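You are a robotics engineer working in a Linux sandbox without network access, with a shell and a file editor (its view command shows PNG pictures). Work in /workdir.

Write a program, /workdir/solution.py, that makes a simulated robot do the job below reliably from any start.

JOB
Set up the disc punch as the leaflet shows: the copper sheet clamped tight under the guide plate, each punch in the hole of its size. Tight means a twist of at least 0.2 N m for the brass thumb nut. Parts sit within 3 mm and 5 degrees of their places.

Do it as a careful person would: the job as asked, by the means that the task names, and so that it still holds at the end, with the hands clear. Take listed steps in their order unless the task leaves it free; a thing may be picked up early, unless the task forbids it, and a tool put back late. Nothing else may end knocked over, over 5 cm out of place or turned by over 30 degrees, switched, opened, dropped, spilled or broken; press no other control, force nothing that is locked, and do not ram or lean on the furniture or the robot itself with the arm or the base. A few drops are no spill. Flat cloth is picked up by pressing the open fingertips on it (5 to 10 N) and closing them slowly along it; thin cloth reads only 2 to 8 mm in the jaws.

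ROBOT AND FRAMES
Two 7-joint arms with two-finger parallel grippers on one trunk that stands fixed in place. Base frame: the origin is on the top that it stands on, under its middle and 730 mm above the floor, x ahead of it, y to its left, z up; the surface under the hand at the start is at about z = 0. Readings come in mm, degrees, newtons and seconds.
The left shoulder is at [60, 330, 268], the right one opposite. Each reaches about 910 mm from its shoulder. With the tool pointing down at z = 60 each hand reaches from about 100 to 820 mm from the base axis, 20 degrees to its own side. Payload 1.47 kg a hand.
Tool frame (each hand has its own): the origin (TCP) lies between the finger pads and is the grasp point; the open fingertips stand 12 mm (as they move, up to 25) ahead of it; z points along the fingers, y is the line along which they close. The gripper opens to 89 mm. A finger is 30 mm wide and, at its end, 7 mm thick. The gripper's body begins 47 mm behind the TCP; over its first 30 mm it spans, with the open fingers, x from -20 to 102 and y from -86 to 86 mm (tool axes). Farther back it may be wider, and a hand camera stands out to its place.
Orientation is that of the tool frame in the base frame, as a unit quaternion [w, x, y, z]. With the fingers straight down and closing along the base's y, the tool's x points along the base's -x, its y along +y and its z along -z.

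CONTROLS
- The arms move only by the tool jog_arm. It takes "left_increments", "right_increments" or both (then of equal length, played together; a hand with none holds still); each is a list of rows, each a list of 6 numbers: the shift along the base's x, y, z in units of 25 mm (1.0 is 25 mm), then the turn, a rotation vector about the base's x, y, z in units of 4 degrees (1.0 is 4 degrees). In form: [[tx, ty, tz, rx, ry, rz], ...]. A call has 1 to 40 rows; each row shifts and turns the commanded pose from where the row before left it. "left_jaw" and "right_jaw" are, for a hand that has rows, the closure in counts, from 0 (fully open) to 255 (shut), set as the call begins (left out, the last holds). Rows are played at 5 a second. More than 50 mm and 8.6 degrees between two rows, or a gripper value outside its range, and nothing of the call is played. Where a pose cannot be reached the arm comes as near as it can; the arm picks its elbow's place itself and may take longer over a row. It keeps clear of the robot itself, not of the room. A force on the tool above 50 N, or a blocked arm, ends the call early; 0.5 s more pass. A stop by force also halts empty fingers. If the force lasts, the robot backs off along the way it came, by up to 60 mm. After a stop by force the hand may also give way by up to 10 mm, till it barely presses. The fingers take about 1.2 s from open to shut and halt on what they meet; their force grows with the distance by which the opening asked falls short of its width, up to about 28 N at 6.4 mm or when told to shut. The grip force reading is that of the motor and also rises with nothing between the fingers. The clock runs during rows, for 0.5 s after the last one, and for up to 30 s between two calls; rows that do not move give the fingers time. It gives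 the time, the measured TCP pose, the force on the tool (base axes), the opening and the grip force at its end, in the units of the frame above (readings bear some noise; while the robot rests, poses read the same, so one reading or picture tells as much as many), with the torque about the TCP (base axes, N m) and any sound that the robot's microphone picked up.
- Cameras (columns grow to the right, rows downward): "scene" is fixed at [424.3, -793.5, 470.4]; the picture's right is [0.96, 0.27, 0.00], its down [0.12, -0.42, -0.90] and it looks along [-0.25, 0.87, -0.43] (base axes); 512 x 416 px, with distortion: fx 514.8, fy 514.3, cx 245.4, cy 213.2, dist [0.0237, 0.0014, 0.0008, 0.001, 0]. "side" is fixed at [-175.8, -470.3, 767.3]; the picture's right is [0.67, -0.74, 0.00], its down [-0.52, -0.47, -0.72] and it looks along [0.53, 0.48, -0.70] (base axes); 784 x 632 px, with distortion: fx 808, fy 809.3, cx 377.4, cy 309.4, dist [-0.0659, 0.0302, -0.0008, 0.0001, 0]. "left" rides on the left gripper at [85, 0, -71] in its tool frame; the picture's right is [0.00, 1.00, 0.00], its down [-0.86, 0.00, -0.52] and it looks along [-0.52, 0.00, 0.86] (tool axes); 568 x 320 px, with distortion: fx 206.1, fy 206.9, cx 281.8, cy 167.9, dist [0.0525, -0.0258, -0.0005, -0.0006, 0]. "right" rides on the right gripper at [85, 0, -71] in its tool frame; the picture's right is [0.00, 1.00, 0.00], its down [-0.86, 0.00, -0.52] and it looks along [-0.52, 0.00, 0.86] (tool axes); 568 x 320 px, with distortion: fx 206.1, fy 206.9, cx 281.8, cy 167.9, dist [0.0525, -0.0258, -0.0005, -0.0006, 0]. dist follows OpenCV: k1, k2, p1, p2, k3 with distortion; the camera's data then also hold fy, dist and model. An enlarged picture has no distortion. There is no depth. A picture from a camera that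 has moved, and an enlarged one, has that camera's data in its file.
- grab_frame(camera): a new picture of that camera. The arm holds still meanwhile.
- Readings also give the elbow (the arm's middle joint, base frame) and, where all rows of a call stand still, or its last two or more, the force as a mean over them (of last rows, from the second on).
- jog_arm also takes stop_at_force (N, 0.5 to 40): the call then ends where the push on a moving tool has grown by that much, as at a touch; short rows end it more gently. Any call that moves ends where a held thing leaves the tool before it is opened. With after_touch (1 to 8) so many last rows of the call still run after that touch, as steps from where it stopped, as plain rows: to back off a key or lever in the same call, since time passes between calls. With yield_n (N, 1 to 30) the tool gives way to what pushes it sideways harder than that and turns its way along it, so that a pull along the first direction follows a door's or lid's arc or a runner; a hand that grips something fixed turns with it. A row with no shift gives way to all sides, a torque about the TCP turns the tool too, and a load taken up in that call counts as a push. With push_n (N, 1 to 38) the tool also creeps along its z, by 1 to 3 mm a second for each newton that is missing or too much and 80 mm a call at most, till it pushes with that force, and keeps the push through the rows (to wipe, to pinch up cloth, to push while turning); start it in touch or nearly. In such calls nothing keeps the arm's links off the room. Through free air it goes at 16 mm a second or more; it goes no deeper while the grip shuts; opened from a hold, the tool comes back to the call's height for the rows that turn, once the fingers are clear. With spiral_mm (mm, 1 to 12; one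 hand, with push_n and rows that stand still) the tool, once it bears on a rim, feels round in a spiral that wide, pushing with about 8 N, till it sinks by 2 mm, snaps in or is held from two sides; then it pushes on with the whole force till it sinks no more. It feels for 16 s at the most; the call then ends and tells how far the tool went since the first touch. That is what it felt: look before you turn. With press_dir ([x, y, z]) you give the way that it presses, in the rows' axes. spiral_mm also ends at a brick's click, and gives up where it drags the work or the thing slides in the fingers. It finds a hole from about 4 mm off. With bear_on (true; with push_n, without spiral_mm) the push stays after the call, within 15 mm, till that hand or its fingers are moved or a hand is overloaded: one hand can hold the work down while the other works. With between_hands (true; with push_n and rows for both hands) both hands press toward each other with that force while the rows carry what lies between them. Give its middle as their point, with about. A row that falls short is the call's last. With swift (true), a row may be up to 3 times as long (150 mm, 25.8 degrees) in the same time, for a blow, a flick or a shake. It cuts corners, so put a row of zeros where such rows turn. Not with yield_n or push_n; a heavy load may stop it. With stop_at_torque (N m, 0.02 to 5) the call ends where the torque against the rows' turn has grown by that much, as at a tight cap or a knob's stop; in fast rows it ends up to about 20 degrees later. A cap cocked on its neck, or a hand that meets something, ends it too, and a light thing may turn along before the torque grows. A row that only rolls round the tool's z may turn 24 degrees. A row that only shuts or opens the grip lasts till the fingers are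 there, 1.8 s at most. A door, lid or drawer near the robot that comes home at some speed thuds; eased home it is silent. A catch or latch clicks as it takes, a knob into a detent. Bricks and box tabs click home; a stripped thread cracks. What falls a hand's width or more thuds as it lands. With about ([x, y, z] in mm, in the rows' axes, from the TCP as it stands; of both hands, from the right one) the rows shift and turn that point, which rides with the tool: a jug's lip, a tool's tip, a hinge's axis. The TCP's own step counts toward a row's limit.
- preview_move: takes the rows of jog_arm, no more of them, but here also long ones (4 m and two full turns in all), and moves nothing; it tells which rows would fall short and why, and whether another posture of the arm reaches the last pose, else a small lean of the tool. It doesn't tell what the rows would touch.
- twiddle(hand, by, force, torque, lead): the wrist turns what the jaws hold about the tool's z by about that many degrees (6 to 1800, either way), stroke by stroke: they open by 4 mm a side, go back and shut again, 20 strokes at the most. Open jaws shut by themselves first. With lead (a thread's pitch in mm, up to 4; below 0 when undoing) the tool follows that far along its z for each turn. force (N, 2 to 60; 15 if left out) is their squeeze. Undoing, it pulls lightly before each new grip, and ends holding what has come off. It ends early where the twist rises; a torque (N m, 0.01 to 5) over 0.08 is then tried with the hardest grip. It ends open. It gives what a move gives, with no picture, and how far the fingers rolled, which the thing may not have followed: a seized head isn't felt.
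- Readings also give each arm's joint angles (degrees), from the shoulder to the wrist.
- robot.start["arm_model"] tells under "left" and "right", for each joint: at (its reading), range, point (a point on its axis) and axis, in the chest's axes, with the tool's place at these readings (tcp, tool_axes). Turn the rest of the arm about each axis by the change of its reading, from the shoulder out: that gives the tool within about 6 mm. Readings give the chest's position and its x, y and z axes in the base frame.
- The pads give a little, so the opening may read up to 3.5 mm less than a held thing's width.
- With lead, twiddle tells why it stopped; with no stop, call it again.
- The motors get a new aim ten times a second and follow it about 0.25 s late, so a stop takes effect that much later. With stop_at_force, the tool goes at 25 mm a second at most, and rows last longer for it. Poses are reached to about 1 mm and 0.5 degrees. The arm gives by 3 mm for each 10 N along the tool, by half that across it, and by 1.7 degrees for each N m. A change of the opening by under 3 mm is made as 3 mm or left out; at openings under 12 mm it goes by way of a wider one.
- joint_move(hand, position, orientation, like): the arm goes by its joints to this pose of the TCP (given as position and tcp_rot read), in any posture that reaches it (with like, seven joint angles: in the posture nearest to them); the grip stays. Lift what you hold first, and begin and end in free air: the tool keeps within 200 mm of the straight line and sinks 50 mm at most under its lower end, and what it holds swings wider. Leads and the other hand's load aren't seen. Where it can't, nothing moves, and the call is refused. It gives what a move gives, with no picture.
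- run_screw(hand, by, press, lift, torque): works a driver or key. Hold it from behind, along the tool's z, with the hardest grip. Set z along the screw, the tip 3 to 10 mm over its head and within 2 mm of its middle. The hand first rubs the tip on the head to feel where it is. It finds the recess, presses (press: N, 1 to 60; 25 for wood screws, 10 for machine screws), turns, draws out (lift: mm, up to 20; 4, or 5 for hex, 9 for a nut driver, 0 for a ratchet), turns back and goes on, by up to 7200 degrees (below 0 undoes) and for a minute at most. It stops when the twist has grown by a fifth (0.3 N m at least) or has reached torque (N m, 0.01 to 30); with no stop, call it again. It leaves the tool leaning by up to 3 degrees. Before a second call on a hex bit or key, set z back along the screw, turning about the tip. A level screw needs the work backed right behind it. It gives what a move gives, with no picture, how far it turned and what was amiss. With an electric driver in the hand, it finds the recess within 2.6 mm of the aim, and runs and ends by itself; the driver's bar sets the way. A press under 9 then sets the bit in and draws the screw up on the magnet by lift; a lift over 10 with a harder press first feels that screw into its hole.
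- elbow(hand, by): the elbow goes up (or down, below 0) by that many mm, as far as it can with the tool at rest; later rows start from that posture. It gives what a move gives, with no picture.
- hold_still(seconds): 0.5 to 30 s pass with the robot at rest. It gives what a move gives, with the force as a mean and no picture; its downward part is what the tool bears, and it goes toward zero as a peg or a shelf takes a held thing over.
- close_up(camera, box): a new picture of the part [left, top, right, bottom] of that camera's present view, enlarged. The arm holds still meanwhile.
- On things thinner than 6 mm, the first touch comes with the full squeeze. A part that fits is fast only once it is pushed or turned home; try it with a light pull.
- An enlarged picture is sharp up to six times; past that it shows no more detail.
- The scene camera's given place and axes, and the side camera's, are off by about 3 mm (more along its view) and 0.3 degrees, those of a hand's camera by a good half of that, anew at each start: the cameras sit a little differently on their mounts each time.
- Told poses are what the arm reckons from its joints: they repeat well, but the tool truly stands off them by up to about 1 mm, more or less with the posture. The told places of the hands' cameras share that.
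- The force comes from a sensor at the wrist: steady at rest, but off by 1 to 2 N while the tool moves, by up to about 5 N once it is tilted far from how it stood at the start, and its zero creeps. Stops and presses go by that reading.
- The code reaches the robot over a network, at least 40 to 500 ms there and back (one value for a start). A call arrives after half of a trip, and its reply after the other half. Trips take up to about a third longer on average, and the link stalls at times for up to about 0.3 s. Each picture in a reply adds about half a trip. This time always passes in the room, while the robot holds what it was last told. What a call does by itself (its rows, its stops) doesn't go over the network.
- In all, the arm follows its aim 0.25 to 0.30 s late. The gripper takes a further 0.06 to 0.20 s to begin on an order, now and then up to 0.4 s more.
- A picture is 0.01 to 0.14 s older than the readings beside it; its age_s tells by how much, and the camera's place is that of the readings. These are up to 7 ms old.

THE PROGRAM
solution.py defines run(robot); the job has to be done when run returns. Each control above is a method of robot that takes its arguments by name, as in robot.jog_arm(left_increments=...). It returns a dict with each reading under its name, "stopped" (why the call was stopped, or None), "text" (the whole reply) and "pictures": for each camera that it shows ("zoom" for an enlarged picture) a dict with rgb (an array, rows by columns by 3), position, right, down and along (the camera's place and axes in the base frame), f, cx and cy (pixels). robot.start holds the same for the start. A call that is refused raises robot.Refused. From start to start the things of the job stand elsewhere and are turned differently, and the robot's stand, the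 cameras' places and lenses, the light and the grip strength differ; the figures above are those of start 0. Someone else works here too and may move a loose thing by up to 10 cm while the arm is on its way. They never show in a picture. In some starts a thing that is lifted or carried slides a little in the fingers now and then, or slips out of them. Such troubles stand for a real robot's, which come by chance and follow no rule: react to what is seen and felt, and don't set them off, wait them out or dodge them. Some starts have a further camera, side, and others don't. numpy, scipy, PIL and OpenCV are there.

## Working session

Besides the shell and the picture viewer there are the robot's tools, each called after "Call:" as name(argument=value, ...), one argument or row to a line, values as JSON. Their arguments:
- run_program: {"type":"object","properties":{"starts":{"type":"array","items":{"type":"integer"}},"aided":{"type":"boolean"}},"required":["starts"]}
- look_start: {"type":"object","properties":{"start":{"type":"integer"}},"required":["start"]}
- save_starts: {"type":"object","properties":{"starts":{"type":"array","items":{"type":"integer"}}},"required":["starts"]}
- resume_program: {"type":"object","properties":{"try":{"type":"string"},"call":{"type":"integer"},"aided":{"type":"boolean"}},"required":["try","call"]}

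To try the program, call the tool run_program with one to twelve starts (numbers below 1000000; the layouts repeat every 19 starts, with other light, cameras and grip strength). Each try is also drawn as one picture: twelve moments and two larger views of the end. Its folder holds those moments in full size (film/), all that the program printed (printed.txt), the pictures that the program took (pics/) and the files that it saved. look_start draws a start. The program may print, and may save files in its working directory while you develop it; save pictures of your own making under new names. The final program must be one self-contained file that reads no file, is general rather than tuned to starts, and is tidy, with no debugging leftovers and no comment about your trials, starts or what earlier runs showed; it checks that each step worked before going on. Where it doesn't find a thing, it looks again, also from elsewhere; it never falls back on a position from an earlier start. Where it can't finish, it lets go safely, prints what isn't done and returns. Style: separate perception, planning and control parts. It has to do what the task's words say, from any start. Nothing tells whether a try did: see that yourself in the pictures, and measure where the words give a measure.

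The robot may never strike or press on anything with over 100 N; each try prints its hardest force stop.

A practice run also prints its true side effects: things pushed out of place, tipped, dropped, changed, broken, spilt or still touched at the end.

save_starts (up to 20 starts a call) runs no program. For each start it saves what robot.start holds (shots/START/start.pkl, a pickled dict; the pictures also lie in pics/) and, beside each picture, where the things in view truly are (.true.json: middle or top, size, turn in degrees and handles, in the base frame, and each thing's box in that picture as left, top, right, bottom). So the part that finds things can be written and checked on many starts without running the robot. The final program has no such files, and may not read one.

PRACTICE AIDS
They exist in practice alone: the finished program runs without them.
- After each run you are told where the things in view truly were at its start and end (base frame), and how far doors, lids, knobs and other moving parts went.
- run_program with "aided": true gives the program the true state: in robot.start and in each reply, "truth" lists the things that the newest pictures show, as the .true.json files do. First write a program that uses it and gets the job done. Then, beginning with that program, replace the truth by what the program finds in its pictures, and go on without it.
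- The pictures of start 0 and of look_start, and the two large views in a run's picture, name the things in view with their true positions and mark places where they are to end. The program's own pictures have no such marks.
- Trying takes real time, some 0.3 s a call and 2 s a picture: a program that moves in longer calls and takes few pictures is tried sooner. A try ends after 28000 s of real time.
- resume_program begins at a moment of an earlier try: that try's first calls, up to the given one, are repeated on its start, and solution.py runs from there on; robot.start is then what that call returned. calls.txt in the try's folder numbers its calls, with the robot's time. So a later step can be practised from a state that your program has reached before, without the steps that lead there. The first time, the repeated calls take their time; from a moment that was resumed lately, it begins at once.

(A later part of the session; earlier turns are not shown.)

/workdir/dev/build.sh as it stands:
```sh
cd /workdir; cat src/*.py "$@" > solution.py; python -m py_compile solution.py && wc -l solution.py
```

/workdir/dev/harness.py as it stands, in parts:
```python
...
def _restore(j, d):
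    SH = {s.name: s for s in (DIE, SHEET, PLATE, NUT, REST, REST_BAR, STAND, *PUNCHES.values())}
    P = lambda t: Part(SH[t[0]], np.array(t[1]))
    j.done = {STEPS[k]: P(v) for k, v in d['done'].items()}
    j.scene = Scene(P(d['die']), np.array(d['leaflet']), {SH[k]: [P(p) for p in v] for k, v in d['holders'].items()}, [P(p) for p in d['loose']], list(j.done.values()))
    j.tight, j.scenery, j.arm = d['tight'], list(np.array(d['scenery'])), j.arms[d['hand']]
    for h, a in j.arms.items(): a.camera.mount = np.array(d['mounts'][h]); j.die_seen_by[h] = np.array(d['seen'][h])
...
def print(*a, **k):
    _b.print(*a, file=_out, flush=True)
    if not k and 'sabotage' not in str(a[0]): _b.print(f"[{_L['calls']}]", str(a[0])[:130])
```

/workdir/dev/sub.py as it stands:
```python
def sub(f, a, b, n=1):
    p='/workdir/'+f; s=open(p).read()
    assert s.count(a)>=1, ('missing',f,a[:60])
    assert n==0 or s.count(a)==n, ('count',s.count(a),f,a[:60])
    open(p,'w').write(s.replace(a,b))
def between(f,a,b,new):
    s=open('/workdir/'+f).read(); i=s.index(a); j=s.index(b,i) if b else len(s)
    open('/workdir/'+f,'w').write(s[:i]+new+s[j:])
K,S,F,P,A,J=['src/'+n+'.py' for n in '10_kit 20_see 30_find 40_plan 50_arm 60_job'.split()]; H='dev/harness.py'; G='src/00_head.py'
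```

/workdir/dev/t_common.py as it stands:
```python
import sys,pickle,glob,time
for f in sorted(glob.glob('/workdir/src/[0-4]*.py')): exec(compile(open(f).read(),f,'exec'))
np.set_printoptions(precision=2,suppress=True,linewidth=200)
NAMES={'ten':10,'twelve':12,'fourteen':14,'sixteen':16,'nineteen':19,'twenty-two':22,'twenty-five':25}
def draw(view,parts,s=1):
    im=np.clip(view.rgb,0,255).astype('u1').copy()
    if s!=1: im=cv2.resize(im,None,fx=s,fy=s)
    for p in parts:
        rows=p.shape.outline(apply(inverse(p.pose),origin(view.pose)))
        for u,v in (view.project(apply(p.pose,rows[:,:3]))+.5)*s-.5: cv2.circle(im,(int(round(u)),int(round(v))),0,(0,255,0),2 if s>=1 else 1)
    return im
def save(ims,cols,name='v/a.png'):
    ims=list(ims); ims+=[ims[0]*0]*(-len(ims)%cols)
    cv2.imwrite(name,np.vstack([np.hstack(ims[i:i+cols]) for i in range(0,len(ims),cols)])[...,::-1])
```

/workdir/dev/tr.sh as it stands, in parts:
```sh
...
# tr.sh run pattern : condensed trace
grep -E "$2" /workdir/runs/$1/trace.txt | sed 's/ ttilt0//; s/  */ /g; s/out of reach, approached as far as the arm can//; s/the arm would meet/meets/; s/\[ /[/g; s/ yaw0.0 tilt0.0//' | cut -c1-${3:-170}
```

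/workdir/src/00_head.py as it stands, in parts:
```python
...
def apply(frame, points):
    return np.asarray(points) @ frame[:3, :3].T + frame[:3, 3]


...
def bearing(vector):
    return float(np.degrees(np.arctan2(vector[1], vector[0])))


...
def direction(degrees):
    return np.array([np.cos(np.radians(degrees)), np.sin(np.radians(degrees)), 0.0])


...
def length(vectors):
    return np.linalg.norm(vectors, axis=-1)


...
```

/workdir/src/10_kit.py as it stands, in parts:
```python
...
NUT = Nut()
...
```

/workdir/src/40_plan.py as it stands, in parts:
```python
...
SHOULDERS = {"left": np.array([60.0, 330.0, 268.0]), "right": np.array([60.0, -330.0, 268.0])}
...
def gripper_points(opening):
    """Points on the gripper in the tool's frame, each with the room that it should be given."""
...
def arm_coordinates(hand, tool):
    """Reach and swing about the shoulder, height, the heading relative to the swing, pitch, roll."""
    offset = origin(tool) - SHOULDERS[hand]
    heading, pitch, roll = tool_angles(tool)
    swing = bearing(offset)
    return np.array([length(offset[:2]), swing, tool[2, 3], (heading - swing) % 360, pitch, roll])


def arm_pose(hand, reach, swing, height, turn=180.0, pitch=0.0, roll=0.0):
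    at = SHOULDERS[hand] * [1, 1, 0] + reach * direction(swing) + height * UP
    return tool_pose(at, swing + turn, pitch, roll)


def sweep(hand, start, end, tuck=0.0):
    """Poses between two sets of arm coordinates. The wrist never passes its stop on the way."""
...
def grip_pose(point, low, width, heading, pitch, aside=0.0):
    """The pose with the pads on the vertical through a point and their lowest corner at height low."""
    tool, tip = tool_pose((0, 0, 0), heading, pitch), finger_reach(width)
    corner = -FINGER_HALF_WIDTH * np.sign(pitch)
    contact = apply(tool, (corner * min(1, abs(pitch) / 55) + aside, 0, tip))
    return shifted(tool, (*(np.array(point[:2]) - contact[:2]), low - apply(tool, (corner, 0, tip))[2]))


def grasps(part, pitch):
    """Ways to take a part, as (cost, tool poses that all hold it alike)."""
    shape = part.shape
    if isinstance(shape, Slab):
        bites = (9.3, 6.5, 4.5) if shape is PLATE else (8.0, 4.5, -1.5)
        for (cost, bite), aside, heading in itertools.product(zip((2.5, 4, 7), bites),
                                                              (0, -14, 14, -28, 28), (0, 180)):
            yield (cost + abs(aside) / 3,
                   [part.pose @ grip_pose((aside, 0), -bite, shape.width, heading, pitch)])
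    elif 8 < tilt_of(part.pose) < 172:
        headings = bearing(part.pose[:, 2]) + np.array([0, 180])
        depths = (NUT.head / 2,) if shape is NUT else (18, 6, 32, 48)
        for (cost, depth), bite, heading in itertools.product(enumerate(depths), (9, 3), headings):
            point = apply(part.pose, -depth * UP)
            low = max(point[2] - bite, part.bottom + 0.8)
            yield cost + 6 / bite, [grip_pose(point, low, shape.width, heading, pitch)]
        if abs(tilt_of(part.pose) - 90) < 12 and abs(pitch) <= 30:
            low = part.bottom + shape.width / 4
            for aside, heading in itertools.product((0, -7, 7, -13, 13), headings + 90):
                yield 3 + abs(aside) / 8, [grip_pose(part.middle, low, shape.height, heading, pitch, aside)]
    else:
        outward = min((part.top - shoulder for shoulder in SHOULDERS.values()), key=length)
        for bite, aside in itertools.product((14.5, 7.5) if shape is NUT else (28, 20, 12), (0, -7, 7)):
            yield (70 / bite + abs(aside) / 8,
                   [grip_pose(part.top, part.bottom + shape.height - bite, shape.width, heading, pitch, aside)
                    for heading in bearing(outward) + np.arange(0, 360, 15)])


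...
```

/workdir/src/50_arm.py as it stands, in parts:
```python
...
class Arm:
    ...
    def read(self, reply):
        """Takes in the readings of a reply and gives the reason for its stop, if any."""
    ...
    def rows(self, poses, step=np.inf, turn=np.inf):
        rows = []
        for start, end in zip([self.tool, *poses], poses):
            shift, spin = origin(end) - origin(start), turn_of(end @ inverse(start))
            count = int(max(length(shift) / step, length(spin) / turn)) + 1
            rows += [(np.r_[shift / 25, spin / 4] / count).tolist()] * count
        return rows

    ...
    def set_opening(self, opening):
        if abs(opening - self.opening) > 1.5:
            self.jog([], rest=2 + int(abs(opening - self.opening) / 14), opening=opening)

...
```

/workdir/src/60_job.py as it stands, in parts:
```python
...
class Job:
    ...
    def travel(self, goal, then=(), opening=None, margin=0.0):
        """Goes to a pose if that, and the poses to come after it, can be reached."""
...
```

```bash
cd /workdir && cat dev/harness.py dev/sabot.py dev/ev.py dev/t_id.py dev/mkresume.py; ls runs; df -h . | tail -1
```

```text
# ---------------- development harness ----------------
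import pickle as _pk, time as _tm, traceback as _tb
np.set_printoptions(precision=1, suppress=True, linewidth=200)
_L = dict(t=0, truth=None, calls=0, views=[], events=[], job=None)
def _P(p): return 'None' if p is None else f"{p.shape.name} {p.top} yaw{yaw_of(p.pose):.1f} tilt{tilt_of(p.pose):.1f} q{p.quality:.2f}"
def _T(T): return f"{origin(T)} h{tool_angles(T)[0]:.0f} p{tool_angles(T)[1]:.0f}"
def _say(*a): print(f"[{_L['calls']}|{_L['t']:.0f}]", *a, flush=True)
def _truth(shape, near):
    key = {10:'ten m',12:'twelve',14:'fourteen',16:'sixteen',19:'nineteen',22:'twenty-two',25:'twenty-five'}.get(shape.width) if isinstance(shape,Punch) else shape.name
    ts = [t for t in (_L['truth'] or []) if key in t['name']]
    return min(ts, key=lambda t: length(near - t['centre'])) if ts else None
def _err(p):
    t = p and _truth(p.shape, p.middle)
    return f"err{p.middle - t['centre']} ttilt{t.get('tilt',0)}" if t else ''
class _Robot:
    def __init__(s, r): s._r = r; s.start = r.start; s.Refused = r.Refused
    def __getattr__(s, n):
        f = getattr(s._r, n)
        def g(**k):
            r = f(**k); _L['calls'] += 1; _L['t'] = r.get('time', _L['t']); _L['truth'] = r.get('truth', _L['truth']); 
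            if 'left_position' in r and n != 'preview_move': _L['prev'] = _L.get('last', r); _L['last'] = r
            if n == 'preview_move' and 'fall short' in r['text']: _say('  preview', r['text'][r['text'].index('fall short'):][10:130])
            if n in ('twiddle','elbow') or 'push_n' in k:
                h = _L['job'].arm.hand
                _say(' ', n, {a:b for a,b in k.items() if a in('torque','spiral_mm')}, r[h+'_position'], (r['stopped'] or '').split('): ')[-1][:60], r.get('fingers rolled',''), r.get(f'the {h} tool went since the first touch',''))
            if n == 'jog_arm' and 'short' in r['text']: _say('  JOG', [l for l in r['text'].split('\n') if 'short' in l])
            snd = [l for l in r['text'].split('\n') if 'sound' in l or 'heard' in l]
            if snd: _say('  SOUND', snd)
            return r
        return g
def _wrap(owner, name, show):
    f = owner[name] if isinstance(owner, dict) else getattr(owner, name)
    def g(*a, **k):
        r = f(*a, **k); m = show(r, *a, **k)
        if m: _say(name, m)
        return r
    owner.__setitem__(name, g) if isinstance(owner, dict) else setattr(owner, name, g)
def _keep(r, v, picture, camera, tool):
    v.n = len(_L['views']); _L['views'].append(dict(rgb=cv2.imencode('.png',picture['rgb'])[1], f=picture['f'], cx=picture['cx'], cy=picture['cy'], tool=tool, hand=_L['job'].arm.hand, truth=_L['truth'], call=_L['calls']))
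def _ev(kind, views, shape, frame, r):
    _L['events'].append((kind, [v.n for v in views], shape.name, frame.copy(), r and (r.shape.name, r.pose.copy(), r.quality)))
    for v in views: _L['views'][v.n]['screens'] = [(s.pose, tuple(s.half), s.round) for s in v.screens]
    return f"#{len(_L['events'])-1} "
_G = globals()
_wrap(View, '__init__', _keep)
_wrap(_G, 'identify', lambda r, vs, g: _ev('identify', vs, g.shape, g.pose, r) + f"{g.top} -> {_P(r)} {_err(r)}")
_wrap(_G, 'follow_up', lambda r, v, p: _ev('follow', [v], p.shape, p.pose, r) + (f"d{r.top - p.top} q{r.quality:.2f} {_err(r)}" if r else 'NONE exp' + _err(p)))
_wrap(_G, 'grip_seen', lambda r, v, s, g: _ev('grip', [v], s, g, r) + f"{origin(g)} d{r.top - origin(g)} turn{turn_of(r.pose @ inverse(g))[1]:.1f} q{r.quality:.2f} {_err(Part(s, v.tool @ r.pose))}")
_wrap(_G, 'work_error', lambda r, vs, w: _ev('work', vs, w.shape, w.pose, Part(w.shape, r @ w.pose)) + f"d{origin(r @ w.pose) - w.top} {yaw_of(r):.1f}")
_wrap(Job, 'calibrate', lambda r, j: f"{j.arm.hand} {_P(j.scene.die)} mount{origin(j.arm.camera.mount) - origin(HandCamera.NOMINAL)}")
_wrap(Job, 'count_parts', lambda r, j, vs: _ev('survey', vs, DIE, j.scene.die.pose, None) + ' '.join(f"{p.shape.name[:5]}:{p.quality:.2f}" for p in j.scene.loose) + f" missing {[s.name for s in j.missing()]}")
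_wrap(Arm, 'grip', lambda r, a, l, **k: f"{r} {a.hand} {l.shape.name} {_T(a.tool)} w{a.opening} f{_L['last'][a.hand+'_grip_force']}")
_wrap(Job, 'lower_into_seat', lambda r, j, t: f"{r} {_T(j.arm.tool)} off{j.arm.load.at(j.arm.tool).top - origin(t)}")
_wrap(Job, 'set_down', lambda r, j: _P(j.scene.loose[-1]))
_wrap(Arm, 'touch', lambda r, a, goal, force, **k: r and a.tool[2,3]-goal[2,3] > (6 if a.load else 1) and f"gap {a.tool[2,3]-goal[2,3]:.1f} {_L['last'][a.hand+'_wrist_force']} was {_L['prev'][a.hand+'_wrist_force']} {_L['last']['stopped'][:22]}")
_wrap(Job, 'take_hold', lambda r, j, p, g: not r and f"FAILED {j.arm.hand} {_T(g)} at {_T(j.arm.tool)}")
_L['chk'] = []
_wrap(_G, 'seen_again', lambda r, vs, p: _L['chk'].append((_ev('again', vs, p.shape, p.pose, r), f"{p.shape.name[:2]}:" + (f"{r.quality:.2f}/{length(r.top-p.top):.1f}" if r else 'NONE'))) if len(vs) > 1 else _ev('seat', vs, p.shape, p.pose, r) + (f"d{r.top - p.top} q{r.quality:.2f}" if r else 'NONE') + ' exp' + _err(p))
def _chk(r, j):
    c, _L['chk'] = _L['chk'], []
    return (c[0][0] if c else '') + ' '.join(x[1] for x in c) + f" done {len(j.done)}"
_wrap(Job, 'check_work', _chk)
def _plain(p): return (p.shape.name, p.pose.tolist())
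_L['snaps'] = {}
def _snap(j):
    s = j.scene
    _L['snaps'][_L['calls']] = dict(die=_plain(s.die), leaflet=s.leaflet.tolist(), holders={k.name: [_plain(p) for p in v] for k, v in s.holders.items()},
        loose=[_plain(p) for p in s.loose], done={STEPS.index(k): _plain(v) for k, v in j.done.items()}, tight=j.tight, scenery=np.array(j.scenery).tolist(),
        mounts={h: a.camera.mount.tolist() for h, a in j.arms.items()}, seen={h: v.tolist() for h, v in j.die_seen_by.items()}, hand=j.arm.hand)
def _restore(j, d):
    SH = {s.name: s for s in (DIE, SHEET, PLATE, NUT, REST, REST_BAR, STAND, *PUNCHES.values())}
    P = lambda t: Part(SH[t[0]], np.array(t[1]))
    j.done = {STEPS[k]: P(v) for k, v in d['done'].items()}
    j.scene = Scene(P(d['die']), np.array(d['leaflet']), {SH[k]: [P(p) for p in v] for k, v in d['holders'].items()}, [P(p) for p in d['loose']], list(j.done.values()))
    j.tight, j.scenery, j.arm = d['tight'], list(np.array(d['scenery'])), j.arms[d['hand']]
    for h, a in j.arms.items(): a.camera.mount = np.array(d['mounts'][h]); j.die_seen_by[h] = np.array(d['seen'][h])
_install = Job.install
def _inst(j, step, *a, **k):
    _L['job'].arm.robot.hold_still(seconds=0.5); _snap(j); _say('INSTALL', step.shape.name); return _install(j, step, *a, **k)
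Job.install = _inst
_wrap(Job, '__init__', lambda r, j, robot: _L.update(job=j))
_run = run
SETBACKS_ALLOWED = 6
def run(robot):
    try: _run(_Robot(robot))
    except Exception: _tb.print_exc()
    j = _L['job']
    _pk.dump(dict(views=_L['views'], events=_L['events'], mounts={h: a.camera.mount for h, a in j.arms.items()}, leaflet=j.scene and j.scene.leaflet, snaps=_L["snaps"]), open('log.pkl', 'wb'))
    print(f"cpu {_tm.process_time():.0f}s")
import builtins as _b
_out = open('trace.txt', 'w')
def print(*a, **k):
    _b.print(*a, file=_out, flush=True)
    if not k and 'sabotage' not in str(a[0]): _b.print(f"[{_L['calls']}]", str(a[0])[:130])

# ---------------- sabotage: drops parts ----------------
SETBACKS_ALLOWED = 22
_S = dict(rng=None, dropped=set(), step=None, plan=None)
_DROP = globals().get('_DROP', lambda i, rng: rng.random() < (0.7 if i < 2 else 0.5))
def _let_go(arm, where):
    load, arm.load = arm.load, None
    _say('SABOTAGE', load.shape.name, where, _T(arm.tool))
    return load
_pick0 = Job.pick
def _pick(j, part, step):
    if _S['rng'] is None: _S['rng'] = np.random.default_rng(int(abs(j.scene.die.top[0]) * 1e4) + globals().get('_SEED', 0))
    _pick0(j, part, step)
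    rng = _S['rng']
    if step not in _S['dropped']:
        _S['dropped'].add(step)
        if _DROP(STEPS.index(step), rng):
            if rng.random() < 0.3:
                load = _let_go(j.arm, 'lift'); j.arm.jog([], rest=4, opening=load.width + 4)
                raise Setback('sabotage')
            _S['plan'] = rng.uniform(0.05, 0.9)
Job.pick = _pick
_move0 = Arm.move
def _move(a, poses, **k):
    if a.load and _S['plan'] and len(poses) > 2:
        n = max(1, int(_S['plan'] * (len(poses) - 1))); _S['plan'] = None
        _move0(a, poses[:n], **k)
        load = _let_go(a, f'route {n}/{len(poses)}')
        if isinstance(load.shape, Slab): a.jog([], rest=4, opening=load.width + 4)
        else: a.jog(poses[n:n + 3], opening=load.width + 4)
        raise Setback('sabotage')
    return _move0(a, poses, **k)
Arm.move = _move
_inst1 = Job.install
def _inst2(j, step):
    global STEPS
    try: _inst1(j, step)
    except Unfinished as e:
        print('GIVEUP ' + str(e))
        if isinstance(step.shape, Slab): raise
        j.free_hand(); _S.setdefault('skip', set()).add(step)
def _inst3(j, step):
    if step not in _S.get('skip', ()): _inst2(j, step)
Job.install = _inst3
Job.tighten = lambda j: setattr(j, 'tight', True)
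_ltd = Job.left_to_do
Job.left_to_do = lambda j: _ltd(j)[len(_S.get('skip', ())):]
"""usage: ev.py run_dir scale cols event...   draws logged events (result overlay)"""
exec(open('/workdir/dev/t_common.py').read())
SH={s.name:s for s in (DIE,SHEET,PLATE,NUT,*PUNCHES.values())}
def load(run):
    L=pickle.load(open(f'/workdir/runs/{run}/log.pkl','rb'))
    cams={h:HandCamera() for h in L['mounts']}
    for h in cams: cams[h].mount=L['mounts'][h]
    def view(n):
        d=L['views'][n]; v=View(dict(d,rgb=cv2.imdecode(d['rgb'],1)),cams[d['hand']],d['tool']); v.n=n; v.screens=[Solid(*s) for s in d.get('screens',())]; v.truth=d['truth']; v.hand=d['hand']; return v
    L['view']=view
    return L
if __name__=='__main__' and len(sys.argv)>3:
    L=load(sys.argv[1]); s=float(sys.argv[2]); ims=[]
    for e in sys.argv[4:]:
        if e[0]=='v': ims.append(draw(L['view'](int(e[1:])),[],s)); continue
        bare=e[0]=='b'
        kind,ns,name,frame,res=L['events'][int(e.lstrip('b'))]
        part=Part(SH[res[0]],res[1]) if res else Part(SH[name],frame)
        print(e,kind,ns,name,res and round(res[2],2))
        for n in ns:
            v=L['view'](n)
            ims.append(draw(v.from_tool() if kind=='grip' else v,[] if bare else [part],s))
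    save(ims,int(sys.argv[3]))
exec(open('/workdir/dev/ev.py').read().split("if __name__")[0])
L=load(sys.argv[1]); ims=[]
for e in map(int,sys.argv[2:]):
    kind,ns,name,frame,res=L['events'][e]; vs=[L['view'](n) for n in ns]
    SURE0=SURE; t=time.time(); p=identify(vs,Part(SH[name],frame)) or identify_fallen(vs,Part(SH[name],frame))
    print(e,p.shape.name,p.middle,f"tilt {tilt_of(p.pose):.0f} axis {bearing(p.pose[:,2]):.0f} q{p.quality:.2f} {time.time()-t:.1f}s")
    for v in vs:
        c=np.clip(v.project(p.middle).astype(int),90,[478,229])*2; ims.append(draw(v,[p],2)[c[1]-180:c[1]+180,c[0]-180:c[0]+180])
save(ims,3)
"""mkresume.py RUN CALL [extra.py]: builds solution.py that resumes from the snapshot at or before CALL"""
import pickle,sys,os
S=pickle.load(open(f'/workdir/runs/{sys.argv[1]}/log.pkl','rb'))['snaps']
c=max(k for k in S if k<=int(sys.argv[2])); print('snapshot at call',c)
open('/workdir/dev/_resume.py','w').write(f"\n_SNAP={S[c]!r}\nJob.get_bearings=lambda j:_restore(j,_SNAP)\n")
os.system('sh /workdir/dev/build.sh dev/harness.py dev/_resume.py '+' '.join(sys.argv[3:]))
002_start1
003_start1
004_start1
005_start1
006_start1
007_start1
008_start1
009_start9
010_start9
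011_start9
012_start9
013_start13
014_start11
014_start13
014_start14
014_start16
014_start2
014_start4
014_start6
014_start8
015_start0
015_start11
016_start0
016_start11
017_start0
017_start11
018_start1
018_start11
018_start13
018_start2
018_start3
018_start8
019_start13
020_start12
020_start13
020_start15
020_start4
020_start5
020_start6
020_start7
020_start8
021_start8
022_start8
023_start13
024_start10
024_start11
024_start13
024_start14
024_start16
024_start17
024_start18
024_start5
024_start8
024_start9
025_start0
025_start10
025_start13
025_start18
025_start2
025_start4
/dev/vda        252G  4.5G   77G   6% /
```

```bash
cd /workdir && sh dev/build.sh dev/harness.py
```

```text
1895 solution.py
```

Call:
run_program(
  starts=[32,37],
  aided=true,
)

```text
start 32: the program ran to its end; ended at 1476 s after 684 calls; force stops 0; side effects: none; picture: runs/026_start32/film.png
truly, at the start (base frame, mm): copper sheet middle [132.0, 65.0, 17.0], turned -79.0 degrees; guide plate middle [230.0, 84.0, 21.0], turned -79.0 degrees; ten millimetre punch middle [265.0, -342.0, 35.0], turned -66.0 degrees; twelve millimetre punch middle [295.0, -407.0, 35.0], turned -66.0 degrees; fourteen millimetre punch middle [280.0, -374.0, 35.0], turned -66.0 degrees; sixteen millimetre punch middle [120.0, -261.0, 30.0], turned -62.0 degrees; nineteen millimetre punch middle [172.0, -446.0, 30.0], turned -130.0 degrees; twenty-two millimetre punch middle [165.0, -205.0, 30.0], turned 80.0 degrees; twenty-five millimetre punch middle [337.0, -67.0, 30.0], turned -170.0 degrees; brass thumb nut middle [39.0, -98.0, 9.0], turned -167.0 degrees; brass thumb nut middle [163.0, -127.0, 9.0], turned 96.0 degrees; purple t-shirt middle [47.0, -665.0, 24.0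], its own corners (two of the hem, then the upper outer ends) [[2.0, -643.0, 5.0], [34.0, -647.0, 6.0], [-15.0, -634.0, 7.0], [77.0, -719.0, 5.0]], the middle of its top edge [54.0, -596.0, 6.0], 28% lying open; shirt tray middle [140.0, -656.0, 20.0], turned -90.0 degrees; punch leaflet middle [482.0, -148.0, 133.0], turned -90.0 degrees; blue t-shirt middle [238.0, -648.0, 27.0], its own corners (two of the hem, then the upper outer ends) [[287.0, -593.0, 39.0], [288.0, -744.0, 6.0], [142.0, -663.0, 5.0], [270.0, -574.0, 31.0]], the middle of its top edge [283.0, -582.0, 6.0], 25% lying open
truly, at the end (base frame, mm): copper sheet middle [267.0, -149.0, 27.0], turned -90.0 degrees; guide plate middle [268.0, -149.0, 33.0], turned -90.0 degrees; ten millimetre punch middle [265.0, -342.0, 35.0], turned -66.0 degrees; twelve millimetre punch middle [295.0, -407.0, 35.0], turned -66.0 degrees; fourteen millimetre punch middle [280.0, -374.0, 35.0], turned -66.0 degrees; sixteen millimetre punch middle [120.0, -261.0, 30.0], turned -62.0 degrees; nineteen millimetre punch middle [279.0, -111.0, 57.0], turned 7.0 degrees; twenty-two millimetre punch middle [279.0, -146.0, 57.0], turned 118.0 degrees; twenty-five millimetre punch middle [279.0, -184.0, 57.0], turned -139.0 degrees; brass thumb nut middle [268.0, -214.0, 47.0], turned -152.0 degrees; brass thumb nut middle [268.0, -82.0, 47.0], turned 38.0 degrees; pendant bar middle [293.0, 588.0, 53.0], turned -90.0 degrees; blue t-shirt middle [238.0, -648.0, 27.0], its own corners (two of the hem, then the upper outer ends) [[287.0, -593.0, 39.0], [288.0, -744.0, 6.0], [142.0, -663.0, 5.0], [270.0, -574.0, 31.0]], the middle of its top edge [283.0, -582.0, 6.0], 25% lying open; findings block middle [293.0, 612.0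, 12.0], turned -90.0 degrees; pendant leaflet middle [482.0, 447.0, 133.0], turned -90.0 degrees; shirt tray middle [140.0, -656.0, 20.0], turned -90.0 degrees
[680] Stopped, since neither hand can get at the 16 mm punch. Not done: put on the 16 mm punch, put on the 14 mm punch, put on the 12 mm
[684] cpu 29s

start 37: the program ran to its end; ended at 1462 s after 575 calls; force stops 0; side effects: none; picture: runs/026_start37/film.png
truly, at the start (base frame, mm): copper sheet middle [335.0, 124.0, 17.0], turned -94.0 degrees; guide plate middle [434.0, 117.0, 21.0], turned -94.0 degrees; ten millimetre punch middle [313.0, -216.0, 35.0], turned -102.0 degrees; twelve millimetre punch middle [299.0, -286.0, 35.0], turned -102.0 degrees; fourteen millimetre punch middle [306.0, -251.0, 35.0], turned -102.0 degrees; sixteen millimetre punch middle [205.0, -341.0, 30.0], turned -39.0 degrees; nineteen millimetre punch middle [498.0, -364.0, 30.0], turned -112.0 degrees; twenty-two millimetre punch middle [556.0, -336.0, 30.0], turned -67.0 degrees; twenty-five millimetre punch middle [369.0, -75.0, 30.0], turned 113.0 degrees; brass thumb nut middle [273.0, -45.0, 9.0], turned 20.0 degrees; brass thumb nut middle [134.0, 22.0, 9.0], turned -59.0 degrees; punch leaflet middle [609.0, 1.0, 133.0], turned -97.0 degrees; plate rest middle [385.0, 121.0, 8.0], turned -94.0 degrees; punch stand middle [333.0, -238.0, 10.0], turned -102.0 degrees; blue t-shirt middle [388.0, -548.0, 27.0], its own corners (two of the hem, then the upper outer ends) [[436.0, -493.0, 39.0], [438.0, -644.0, 6.0], [292.0, -563.0, 5.0], [419.0, -474.0, 31.0]], the middle of its top edge [433.0, -482.0, 6.0], 25% lying open; shirt tray middle [290.0, -556.0, 20.0], turned -90.0 degrees
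truly, at the end (base frame, mm): copper sheet middle [418.0, -49.0, 27.0], turned -90.0 degrees; guide plate middle [418.0, -49.0, 33.0], turned -90.0 degrees; ten millimetre punch middle [402.0, -8.0, 57.0], turned -171.0 degrees; twelve millimetre punch middle [402.0, -34.0, 57.0], turned -157.0 degrees; fourteen millimetre punch middle [402.0, -61.0, 57.0], turned 159.0 degrees; sixteen millimetre punch middle [402.0, -90.0, 57.0], turned -19.0 degrees; nineteen millimetre punch middle [430.0, -11.0, 57.0], turned -2.0 degrees; twenty-two millimetre punch middle [429.0, -46.0, 57.0], turned 24.0 degrees; twenty-five millimetre punch middle [430.0, -85.0, 57.0], turned 13.0 degrees; brass thumb nut middle [418.0, 18.0, 47.0], turned 7.0 degrees; brass thumb nut middle [418.0, -114.0, 47.0], turned -157.0 degrees; purple t-shirt middle [196.0, -565.0, 24.0], its own corners (two of the hem, then the upper outer ends) [[152.0, -543.0, 5.0], [184.0, -547.0, 6.0], [134.0, -534.0, 7.0], [227.0, -619.0, 5.0]], the middle of its top edge [204.0, -496.0, 6.0], 28% lying open; shirt tray middle [290.0, -556.0, 20.0], turned -90.0 degrees; gold end ball middle [290.0, 542.0, 7.0], turned -90.0 degrees; blue t-shirt middle [388.0, -548.0, 27.0], its own corners (two of the hem, then the upper outer ends) [[436.0, -493.0, 39.0], [438.0, -644.0, 6.0], [292.0, -563.0, 5.0], [419.0, -474.0, 31.0]], the middle of its top edge [433.0, -482.0, 6.0], 25% lying open; gold end ball middle [294.0, 484.0, 7.0], turned -90.0 degrees
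[418] Setback: the 14 mm punch left the fingers.
[571] The disc punch is set up.
[575] cpu 32s
```

```bash
cd /workdir; awk '/INSTALL 16/{f=1} f' runs/026_start32/trace.txt | sed 's/ ttilt0//; s/  */ /g; s/out of reach, approached as far as the arm can//; s/the arm would meet/meets/' | cut -c1-150 | awk '{k=$0; sub(/^[^ ]* /,"",k); if(k!=p) print; p=k}' | head -70; awk '/INSTALL 16/{f=1} f' runs/023_start13/trace.txt | cut -c1-150| head -30
```

```text
[351|1157] INSTALL 16 mm punch
[360|1172] identify #42 [ 118.9 -261.3 59.8] -> 16 mm punch [ 119.9 -261.1 60. ] yaw0.0 tilt0.0 q0.73 err[-0.1 -0.1 0. ]
[362|1180] preview : row 7, 8 (row 7: meets the robot's body; short by 25.0 mm and 0.0 degrees; another posture of the arm rea
[363|1180] preview : row 7, 8, 9 (row 7: meets the robot's body; short by 29.0 mm and 0.0 degrees; another posture of the arm 
[364|1180] preview : row 6, 7, 8, 9 (row 6: meets the robot's body; short by 10.0 mm and 0.0 degrees; another posture of the a
[365|1180] preview : row 7, 8, 9 (row 7: meets the robot's body; short by 32.0 mm and 0.0 degrees; another posture of the arm 
[366|1180] preview : row 8, 9 (row 8: meets the robot's body; short by 7.0 mm and 0.0 degrees; another posture of the arm reac
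[367|1180] preview : row 6, 7, 8, 9 (row 6: meets the robot's body; short by 9.0 mm and 0.0 degrees; another posture of the ar
[369|1185] preview : row 7, 8, 9 (row 7: meets the robot's body; short by 26.0 mm and 0.0 degrees; another posture of the arm 
[371|1187] preview : row 7, 8, 9 (row 7: meets the robot's body; short by 29.0 mm and 0.0 degrees; another posture of the arm 
[372|1187] preview : row 7, 8, 9 (row 7: meets the robot's body; short by 32.0 mm and 0.0 degrees; another posture of the arm 
[375|1190] preview : row 7, 8, 9 (row 7: meets the robot's body; short by 30.0 mm and 0.0 degrees; another posture of the arm 
[377|1193] preview : row 6, 7, 8, 9 (row 6: meets the robot's body; short by 12.0 mm and 0.0 degrees; another posture of the a
[378|1193] preview : row 6, 7, 8, 9 (row 6: meets the robot's body; short by 9.0 mm and 0.0 degrees; another posture of the ar
[379|1193] preview : row 6, 7, 8, 9 (row 6: meets the robot's body; short by 16.0 mm and 0.0 degrees; another posture of the a
[380|1193] preview : row 6, 7, 8, 9 (row 6: meets the robot's body; short by 4.0 mm and 0.0 degrees; another posture of the ar
[381|1193] preview : row 7, 8, 9 (row 7: meets the robot's body; short by 32.0 mm and 0.0 degrees; another posture of the arm 
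[383|1197] preview : row 6, 7, 8, 9 (row 6: meets the robot's body; short by 10.0 mm and 0.0 degrees; another posture of the a
[384|1197] preview : row 7, 8 (row 7: meets the robot's body; short by 25.0 mm and 0.0 degrees; another posture of the arm rea
[386|1200] preview : row 7, 8, 9 (row 7: meets the robot's body; short by 29.0 mm and 0.0 degrees; another posture of the arm 
[388|1202] preview : row 7, 8, 9 (row 7: meets the robot's body; short by 32.0 mm and 0.0 degrees; another posture of the arm 
[390|1204] preview : row 6, 7, 8, 9 (row 6: meets the robot's body; short by 12.0 mm and 0.0 degrees; no clear posture reaches
[392|1206] preview : row 6, 7, 8, 9 (row 6: meets the robot's body; short by 10.0 mm and 0.0 degrees; another posture of the a
[393|1206] preview : row 7, 8, 9 (row 7: meets the robot's body; short by 29.0 mm and 0.0 degrees; another posture of the arm 
[395|1209] preview : row 6, 7, 8, 9 (row 6: meets the robot's body; short by 21.0 mm and 0.0 degrees; another posture of the a
[396|1209] preview : row 6, 7, 8, 9 (row 6: meets the robot's body; short by 5.0 mm and 0.0 degrees; another posture of the ar
[398|1212] preview : row 6, 7, 8, 9 (row 6: meets the robot's body; short by 3.0 mm and 0.0 degrees; another posture of the ar
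[399|1212] preview : row 7, 8, 9 (row 7: meets the robot's body; short by 29.0 mm and 0.0 degrees; another posture of the arm 
[400|1212] preview : row 6, 7, 8, 9 (row 6: meets the robot's body; short by 13.0 mm and 0.0 degrees; another posture of the a
[401|1212] preview : row 6, 7, 8, 9 (row 6: meets the robot's body; short by 11.0 mm and 0.0 degrees; another posture of the a
[402|1212] preview : row 6, 7, 8, 9 (row 6: meets the robot's body; short by 5.0 mm and 0.0 degrees; another posture of the ar
[403|1212] preview : row 6, 7, 8, 9 (row 6: meets the robot's body; short by 3.0 mm and 0.0 degrees; another posture of the ar
[404|1212] preview : row 6, 7, 8, 9 (row 6: meets the robot's body; short by 4.0 mm and 0.0 degrees; another posture of the ar
[406|1217] preview : row 6, 7, 8, 9, 10 (row 6: meets the robot's body; short by 7.0 mm and 0.0 degrees; no clear posture reac
[408|1219] preview : row 7, 8, 9 (row 7: meets the robot's body; short by 31.0 mm and 0.0 degrees; another posture of the arm 
[410|1221] preview : row 6, 7, 8, 9, 10 (row 6: meets the robot's body; short by 15.0 mm and 0.0 degrees; no clear posture rea
[411|1221] preview : row 6, 7, 8, 9 (row 6: meets the robot's body; short by 9.0 mm and 0.0 degrees; another posture of the ar
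[412|1221] preview : row 8, 9, 10 (row 8: meets the robot's body; short by 7.0 mm and 0.0 degrees; another posture of the arm 
[413|1221] preview : row 6, 7, 8, 9, 10 (row 6: meets the robot's body; short by 12.0 mm and 0.0 degrees; no clear posture rea
[415|1225] preview : row 6, 7, 8, 9 (row 6: meets the robot's body; short by 17.0 mm and 0.0 degrees; another posture of the a
[417|1228] preview : row 8, 9, 10 (row 8: meets the robot's body; short by 7.0 mm and 0.0 degrees; another posture of the arm 
[418|1228] preview : row 7, 8, 9 (row 7: meets the robot's body; short by 28.0 mm and 0.0 degrees; another posture of the arm 
[420|1230] preview : row 6, 7, 8, 9 (row 6: meets the robot's body; short by 4.0 mm and 0.0 degrees; another posture of the ar
[422|1233] preview : row 8, 9, 10 (row 8: meets the robot's body; short by 7.0 mm and 0.0 degrees; another posture of the arm 
[424|1235] preview : row 6, 7, 8, 9 (row 6: meets the robot's body; short by 13.0 mm and 0.0 degrees; no clear posture reaches
[426|1237] preview : row 7, 8, 9 (row 7: meets the robot's body; short by 25.0 mm and 0.0 degrees; another posture of the arm 
[427|1237] preview : row 6, 7, 8, 9, 10 (row 6: meets the robot's body; short by 15.0 mm and 0.0 degrees; no clear posture rea
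[428|1237] preview : row 7, 8, 9 (row 7: meets the robot's body; short by 32.0 mm and 0.0 degrees; another posture of the arm 
[430|1241] preview : row 6, 7, 8, 9 (row 6: meets the robot's body; short by 21.0 mm and 0.0 degrees; no clear posture reaches
[431|1241] preview : row 6, 7, 8, 9, 10 (row 6: meets the robot's body; short by 5.0 mm and 0.0 degrees; no clear posture reac
[433|1244] preview : row 6, 7, 8, 9 (row 6: meets the robot's body; short by 13.0 mm and 0.0 degrees; another posture of the a
[434|1244] preview : row 6, 7, 8, 9, 10 (row 6: meets the robot's body; short by 20.0 mm and 0.0 degrees; no clear posture rea
[435|1244] preview : row 6, 7, 8, 9 (row 6: meets the robot's body; short by 16.0 mm and 0.0 degrees; another posture of the a
[436|1244] preview : row 6, 7, 8, 9 (row 6: meets the robot's body; short by 7.0 mm and 0.0 degrees; another posture of the ar
[437|1244] preview : row 6, 7, 8, 9 (row 6: meets the robot's body; short by 13.0 mm and 0.0 degrees; another posture of the a
[438|1244] preview : row 8, 9 (row 8: meets the robot's body; short by 7.0 mm and 0.0 degrees; another posture of the arm reac
[439|1244] preview : row 8, 9 (row 8: meets the robot's body; short by 6.0 mm and 0.0 degrees; another posture of the arm reac
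[440|1244] preview : row 6, 7, 8, 9 (row 6: meets the robot's body; short by 16.0 mm and 0.0 degrees; another posture of the a
[441|1244] preview : row 8, 9 (row 8: meets the robot's body; short by 6.0 mm and 0.0 degrees; another posture of the arm reac
[442|1244] preview : row 6, 7, 8, 9 (row 6: meets the robot's body; short by 10.0 mm and 0.0 degrees; another posture of the a
[443|1244] preview : row 6, 7, 8, 9 (row 6: meets the robot's body; short by 7.0 mm and 0.0 degrees; another posture of the ar
[445|1251] preview : row 7, 8, 9, 10 (row 7: meets the robot's body; short by 30.0 mm and 0.0 degrees; another posture of the 
[447|1253] preview : row 8, 9 (row 8: meets the robot's body; short by 6.0 mm and 0.0 degrees; another posture of the arm reac
[448|1253] preview : row 7, 8, 9 (row 7: meets the robot's body; short by 32.0 mm and 0.0 degrees; another posture of the arm 
[449|1253] preview : row 8, 9 (row 8: meets the robot's body; short by 7.0 mm and 0.0 degrees; another posture of the arm reac
[450|1253] preview : row 6, 7, 8, 9 (row 6: meets the robot's body; short by 16.0 mm and 0.0 degrees; another posture of the a
[452|1257] preview : row 7, 8, 9, 10 (row 7: meets the robot's body; short by 25.0 mm and 0.0 degrees; another posture of the 
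[453|1257] preview : row 6, 7, 8, 9 (row 6: meets the robot's body; short by 3.0 mm and 0.0 degrees; another posture of the ar
[454|1257] preview : row 7, 8, 9 (row 7: meets the robot's body; short by 28.0 mm and 0.0 degrees; another posture of the arm 
[455|1257] preview : row 6, 7, 8, 9 (row 6: meets the robot's body; short by 7.0 mm and 0.0 degrees; another posture of the arawk: fatal: cannot open file `runs/023_start13/trace.txt' for reading: No such file or directory
```

```bash
cd /workdir && cat runs/023_start13/printed.txt | cut -c1-220 | head -60; echo; cat runs/019_start13/printed.txt | cut -c1-220 | head -40; grep -A8 "INSTALL 16" runs/020_start13/trace.txt | cut -c1-170; grep "grip.*16 mm" runs/0*_start13/trace.txt | cut -c1-170; ls dev
```

```text
-20 140(b86 t-19 s112):[1,2,3] ot's body 17/0 160(b84 t-9 s120):[2,3] ot's body 13/0 180(b84 t0 s123):OK 200(b84 t9 s120):[2] ot's body 21/0 220(b86 t19 s112):[2,3] ot's body 30/0
-27 120(b85 t-23 s124):[1,2,3] ot's body 49/0 140(b83 t-15 s139):[1,2,3] ot's body 4/0 160(b82 t-7 s148):[2,3] ot's body 6/0 180(b81 t0 s151):OK 200(b82 t7 s148):OK 220(b83 t15 s139):[2,3] ot's body 19/0 240(b85 t23 s124
-35 120(b83 t-17 s153):[1,2,3] ot's body 32/0 140(b82 t-12 s170):[2,3] ot's body 27/0 160(b82 t-6 s180):[3] ot's body 28/0 180(b82 t0 s184):OK 200(b82 t6 s180):OK 220(b82 t12 s170):[2,3] ot's body 10/0 240(b83 t17 s153):
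-45 120(b84 t-13 s190):[1,2,3] ot's body 15/0 150(b84 t-6 s215):[2,3] ot's body 6/0 180(b85 t0 s223):OK 210(b84 t6 s215):OK 240(b84 t13 s190):[2,3] ot's body 37/0
25 20(b82 t-172 s140):[1,2,3] ot's body 50/0 45(b84 t-162 s128):[1,2,3] ot's body 44/0 70(b89 t-151 s108):[0,1,2,3] ot's body 7/3 290(b89 t151 s108):[0,1,2,3] ot's body 8/2 315(b84 t162 s128):[1,2,3] ot's body 34/0 340(b
40 20(b83 t-175 s200):[3] ot's body 24/0 45(b83 t-169 s185):[2,3] ot's body 16/0 70(b83 t-163 s160):[1,2,3] ot's body 27/0 290(b83 t163 s160):[1,2,3] ot's body 45/0 315(b83 t169 s185):[2,3] ot's body 31/0 340(b83 t175 s2
55 20(b89 t-177 s258):OK 45(b88 t-173 s242):[2,3] ot's body 5/0 70(b86 t-170 s215):[-1,0,1,2,3] ot's body 9/4 290(b86 t170 s215):[1,2,3] ot's body 22/0 315(b88 t173 s242):[2,3] ot's body 19/0 340(b89 t177 s258):[3] ot's 
build.sh
col.py
ev.py
geo.py
geo2.py
harness.py
lib0.py
list_truth.py
look1.py
mkresume.py
pr.sh
sabot.py
sub.py
survey0.py
t_common.py
t_grip.py
t_id.py
t_mount.py
t_moved.py
t_nut.py
t_plan.py
t_plan2.py
t_probe.py
t_punch.py
t_stale.py
t_survey.py
t_x.py
tile.py
tr.sh
x1.py
x_reach.py
```

```bash
cd /workdir && cat > dev/x_ped.py <<'EOF'

import re, json
def _work(j):
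    _restore(j, _SNAP)
    arm = j.arms['right']; j.arm = arm
    sw = bearing(np.array([120,-261,0.]) - SHOULDERS['right'])
    j.travel(arm_pose('right', 260, sw, 200, 180, -25))
    out = []
    for op in (34, 23):
        arm.set_opening(op)
        for pitch, rhos in ((-15,(180,)),(-25,(150,165,180,195,210)), (-35,(150,165,180,195,210)), (-45,(165,180,195)), (-55,(180,)), (45,(20,340)), (55,(20,340))):
            for rho in rhos:
                res = []
                for low in (2.5, 9.5, 32, 40, 48, 70, 100):
                    def g(r, dz=0): return grip_pose(SHOULDERS['right']*[1,1,0] + r*direction(sw), low+dz, 16, sw+rho, pitch)
                    route = sweep('right', arm_coordinates('right', arm.tool), arm_coordinates('right', g(170, 80)))[::-4][::-1] + [g(130), g(60)]
                    t = arm.robot._r.preview_move(right_increments=arm.rows(route))['text']
                    m = re.search(r'\(row (\d+): ([^;]*); short by ([\d.]+) mm', t)
                    if not m: res.append('ok'); continue
                    row = int(m[1]) - len(route)
                    r = 60 + float(m[3])
                    T = g(r); pts = apply(T, gripper_points(op)[:, :3]); d = length((pts - SHOULDERS['right'])[:, :2]).min()
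                    res.append(f"{'' if row==0 else row}{'b' if 'body' in m[2] else 'R'}{r:.0f}/{d:.0f}")
                    out.append((op,pitch,rho,low,row,m[2],r,T.tolist()))
                _b.print(op, pitch, rho, ' '.join(res))
    json.dump(out, open('ped.json','w'))
Job.work = _work
EOF
python dev/mkresume.py 026_start32 351 dev/x_ped.py; grep -n "" runs/026_start32/calls.txt | sed -n '349,354p' | cut -c1-150
```

```text
1925 solution.py
snapshot at call 351
349:349 1155.0 s jog_arm
350:350 1155.5 s close_up
351:351 1157.2 s hold_still
352:352 1157.6 s preview_move
353:353 1163.3 s jog_arm
354:354 1163.7 s close_up
```

Call:
resume_program(
  try="026_start32",
  call=351,
  aided=true,
)

```text
start 32: the program ran to its end; ended at 1297 s after 273 calls; force stops 0; side effects: none; picture: runs/027_start32/film.png
truly, at the start (base frame, mm): copper sheet middle [132.0, 65.0, 17.0], turned -79.0 degrees; guide plate middle [230.0, 84.0, 21.0], turned -79.0 degrees; ten millimetre punch middle [265.0, -342.0, 35.0], turned -66.0 degrees; twelve millimetre punch middle [295.0, -407.0, 35.0], turned -66.0 degrees; fourteen millimetre punch middle [280.0, -374.0, 35.0], turned -66.0 degrees; sixteen millimetre punch middle [120.0, -261.0, 30.0], turned -62.0 degrees; nineteen millimetre punch middle [172.0, -446.0, 30.0], turned -130.0 degrees; twenty-two millimetre punch middle [165.0, -205.0, 30.0], turned 80.0 degrees; twenty-five millimetre punch middle [337.0, -67.0, 30.0], turned -170.0 degrees; brass thumb nut middle [39.0, -98.0, 9.0], turned -167.0 degrees; brass thumb nut middle [163.0, -127.0, 9.0], turned 96.0 degrees; purple t-shirt middle [47.0, -665.0, 24.0], its own corners (two of the hem, then the upper outer ends)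 [[2.0, -643.0, 5.0], [34.0, -647.0, 6.0], [-15.0, -634.0, 7.0], [77.0, -719.0, 5.0]], the middle of its top edge [54.0, -596.0, 6.0], 28% lying open; shirt tray middle [140.0, -656.0, 20.0], turned -90.0 degrees; punch leaflet middle [482.0, -148.0, 133.0], turned -90.0 degrees; blue t-shirt middle [238.0, -648.0, 27.0], its own corners (two of the hem, then the upper outer ends) [[287.0, -593.0, 39.0], [288.0, -744.0, 6.0], [142.0, -663.0, 5.0], [270.0, -574.0, 31.0]], the middle of its top edge [283.0, -582.0, 6.0], 25% lying open
truly, at the end (base frame, mm): copper sheet middle [267.0, -149.0, 27.0], turned -90.0 degrees; guide plate middle [268.0, -149.0, 33.0], turned -90.0 degrees; ten millimetre punch middle [265.0, -342.0, 35.0], turned -66.0 degrees; twelve millimetre punch middle [295.0, -407.0, 35.0], turned -66.0 degrees; fourteen millimetre punch middle [280.0, -374.0, 35.0], turned -66.0 degrees; sixteen millimetre punch middle [120.0, -261.0, 30.0], turned -62.0 degrees; nineteen millimetre punch middle [279.0, -111.0, 57.0], turned 7.0 degrees; twenty-two millimetre punch middle [279.0, -146.0, 57.0], turned 118.0 degrees; twenty-five millimetre punch middle [279.0, -184.0, 57.0], turned -139.0 degrees; brass thumb nut middle [268.0, -214.0, 47.0], turned -152.0 degrees; brass thumb nut middle [268.0, -82.0, 47.0], turned 38.0 degrees; pendant bar middle [293.0, 588.0, 53.0], turned -90.0 degrees; blue t-shirt middle [238.0, -648.0, 27.0], its own corners (two of the hem, then the upper outer ends) [[287.0, -593.0, 39.0], [288.0, -744.0, 6.0], [142.0, -663.0, 5.0], [270.0, -574.0, 31.0]], the middle of its top edge [283.0, -582.0, 6.0], 25% lying open; findings block middle [293.0, 612.0, 12.0], turned -90.0 degrees; pendant leaflet middle [482.0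, 447.0, 133.0], turned -90.0 degrees; shirt tray middle [140.0, -656.0, 20.0], turned -90.0 degrees
34 -15 180 b111/80 R97/66 b98/67 b98/67 b98/67 b104/73 b104/73
34 -25 150 b101/73 b104/76 b127/99 b117/89 b113/85 b108/80 b97/69
34 -25 165 b101/78 b99/76 b104/81 b117/94 b107/84 b104/81 b92/69
34 -25 180 b94/76 b95/77 b107/89 b119/101 b113/95 b99/81 b86/69
34 -25 195 b94/71 b95/72 b98/75 b105/82 b118/95 b98/75 b86/64
34 -25 210 b95/67 b104/76 b105/77 b104/76 b107/79 b105/77 b92/64
34 -35 150 b101/73 b105/77 b108/80 b108/80 b108/80 b108/80 b97/69
34 -35 165 b95/72 b100/77 b105/82 b105/82 b105/82 b105/82 b92/69
34 -35 180 b100/82 b95/77 b99/81 b99/81 b99/81 b99/81 b88/70
34 -35 195 b107/84 b104/81 b98/75 b98/75 b98/75 b98/75 b88/65
34 -35 210 b95/67 b114/86 b104/76 b104/76 b104/76 b104/76 b94/66
34 -45 165 b95/73 b102/80 b104/82 b104/82 b104/82 b102/80 b92/70
34 -45 180 b89/72 b96/79 b98/81 b98/81 b98/81 b97/80 b86/69
34 -45 195 b88/66 b95/73 b98/76 b98/76 b98/76 b95/73 b86/64
34 -55 180 b88/73 b96/81 b96/81 b96/81 b96/81 b92/77 b84/69
34 45 20 b94/62 b96/64 b99/67 b99/67 b99/67 b99/67 b95/63
34 45 340 b96/64 b104/72 b105/73 b105/73 b105/73 b104/72 b94/62
34 55 20 b89/67 b97/75 b98/76 b98/76 b97/75 b94/72 b95/73
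34 55 340 b95/73 b104/82 b104/82 b104/82 R104/82 b99/77 b91/69
23 -15 180 b111/80 R97/66 b98/67 b98/67 b98/67 b104/73 b104/73
23 -25 150 b101/75 b101/75 b105/79 b117/91 b113/87 b105/79 b94/68
23 -25 165 b95/72 b98/75 b104/81 b117/94 b107/84 b104/81 b92/69
23 -25 180 b94/75 b95/76 b107/88 b119/100 b113/94 b99/80 b88/69
23 -25 195 b94/71 b95/72 b99/76 b105/82 b118/95 b99/76 b88/65
23 -25 210 b93/67 b107/81 b105/79 b104/78 b107/81 b105/79 b92/66
23 -35 150 b98/72 b102/76 b105/78 b105/78 b105/78 b105/78 b94/68
23 -35 165 b94/71 b98/75 b104/81 b104/81 b104/81 b104/81 b92/69
23 -35 180 b100/81 b95/76 b99/80 b99/80 b99/80 b99/80 b88/69
23 -35 195 b105/82 b104/81 b100/77 b99/76 b99/76 b99/76 b88/65
23 -35 210 b95/69 b114/87 b104/77 b104/77 b104/77 b104/77 b92/66
23 -45 165 b94/72 b101/79 b102/80 b102/80 b102/80 b101/79 b91/69
23 -45 180 b89/71 b96/77 b100/81 b99/80 b99/80 b98/79 b86/68
23 -45 195 b88/66 b96/74 b98/76 b98/76 b98/76 b97/75 b86/64
23 -55 180 b89/73 b96/80 b96/80 b96/80 b96/80 b94/78 b85/69
23 45 20 b94/62 b96/64 b99/67 b99/67 b99/67 b98/66 b95/63
23 45 340 b95/63 b101/69 b104/72 b104/72 b104/72 b102/70 b92/60
23 55 20 b89/67 b98/76 b98/76 b98/76 b98/76 b94/72 b95/73
23 55 340 b94/72 b102/80 b102/80 b102/80 R102/80 b98/76 b89/67
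[4] The disc punch is set up.
[7] cpu 2s
```

```bash
cd /workdir
python - <<'EOF'
exec(open('/workdir/dev/sub.py').read())
sub(P,'''        for bite, aside in itertools.product((14.5, 7.5) if shape is NUT else (28, 20, 12), (0, -7, 7)):
''','''        holds = list(itertools.product((14.5, 7.5) if shape is NUT else (28, 20, 12), (0, -7, 7)))
        if shape is not NUT and abs(pitch) > 20:  # by the pads' foremost corner, to keep the hand back
            holds.append((32, 10 * np.sign(pitch) + pitch / 7))
        for bite, aside in holds:
''')
EOF
python dev/mkresume.py 026_start32 351
```

```text
1901 solution.py
snapshot at call 351
```

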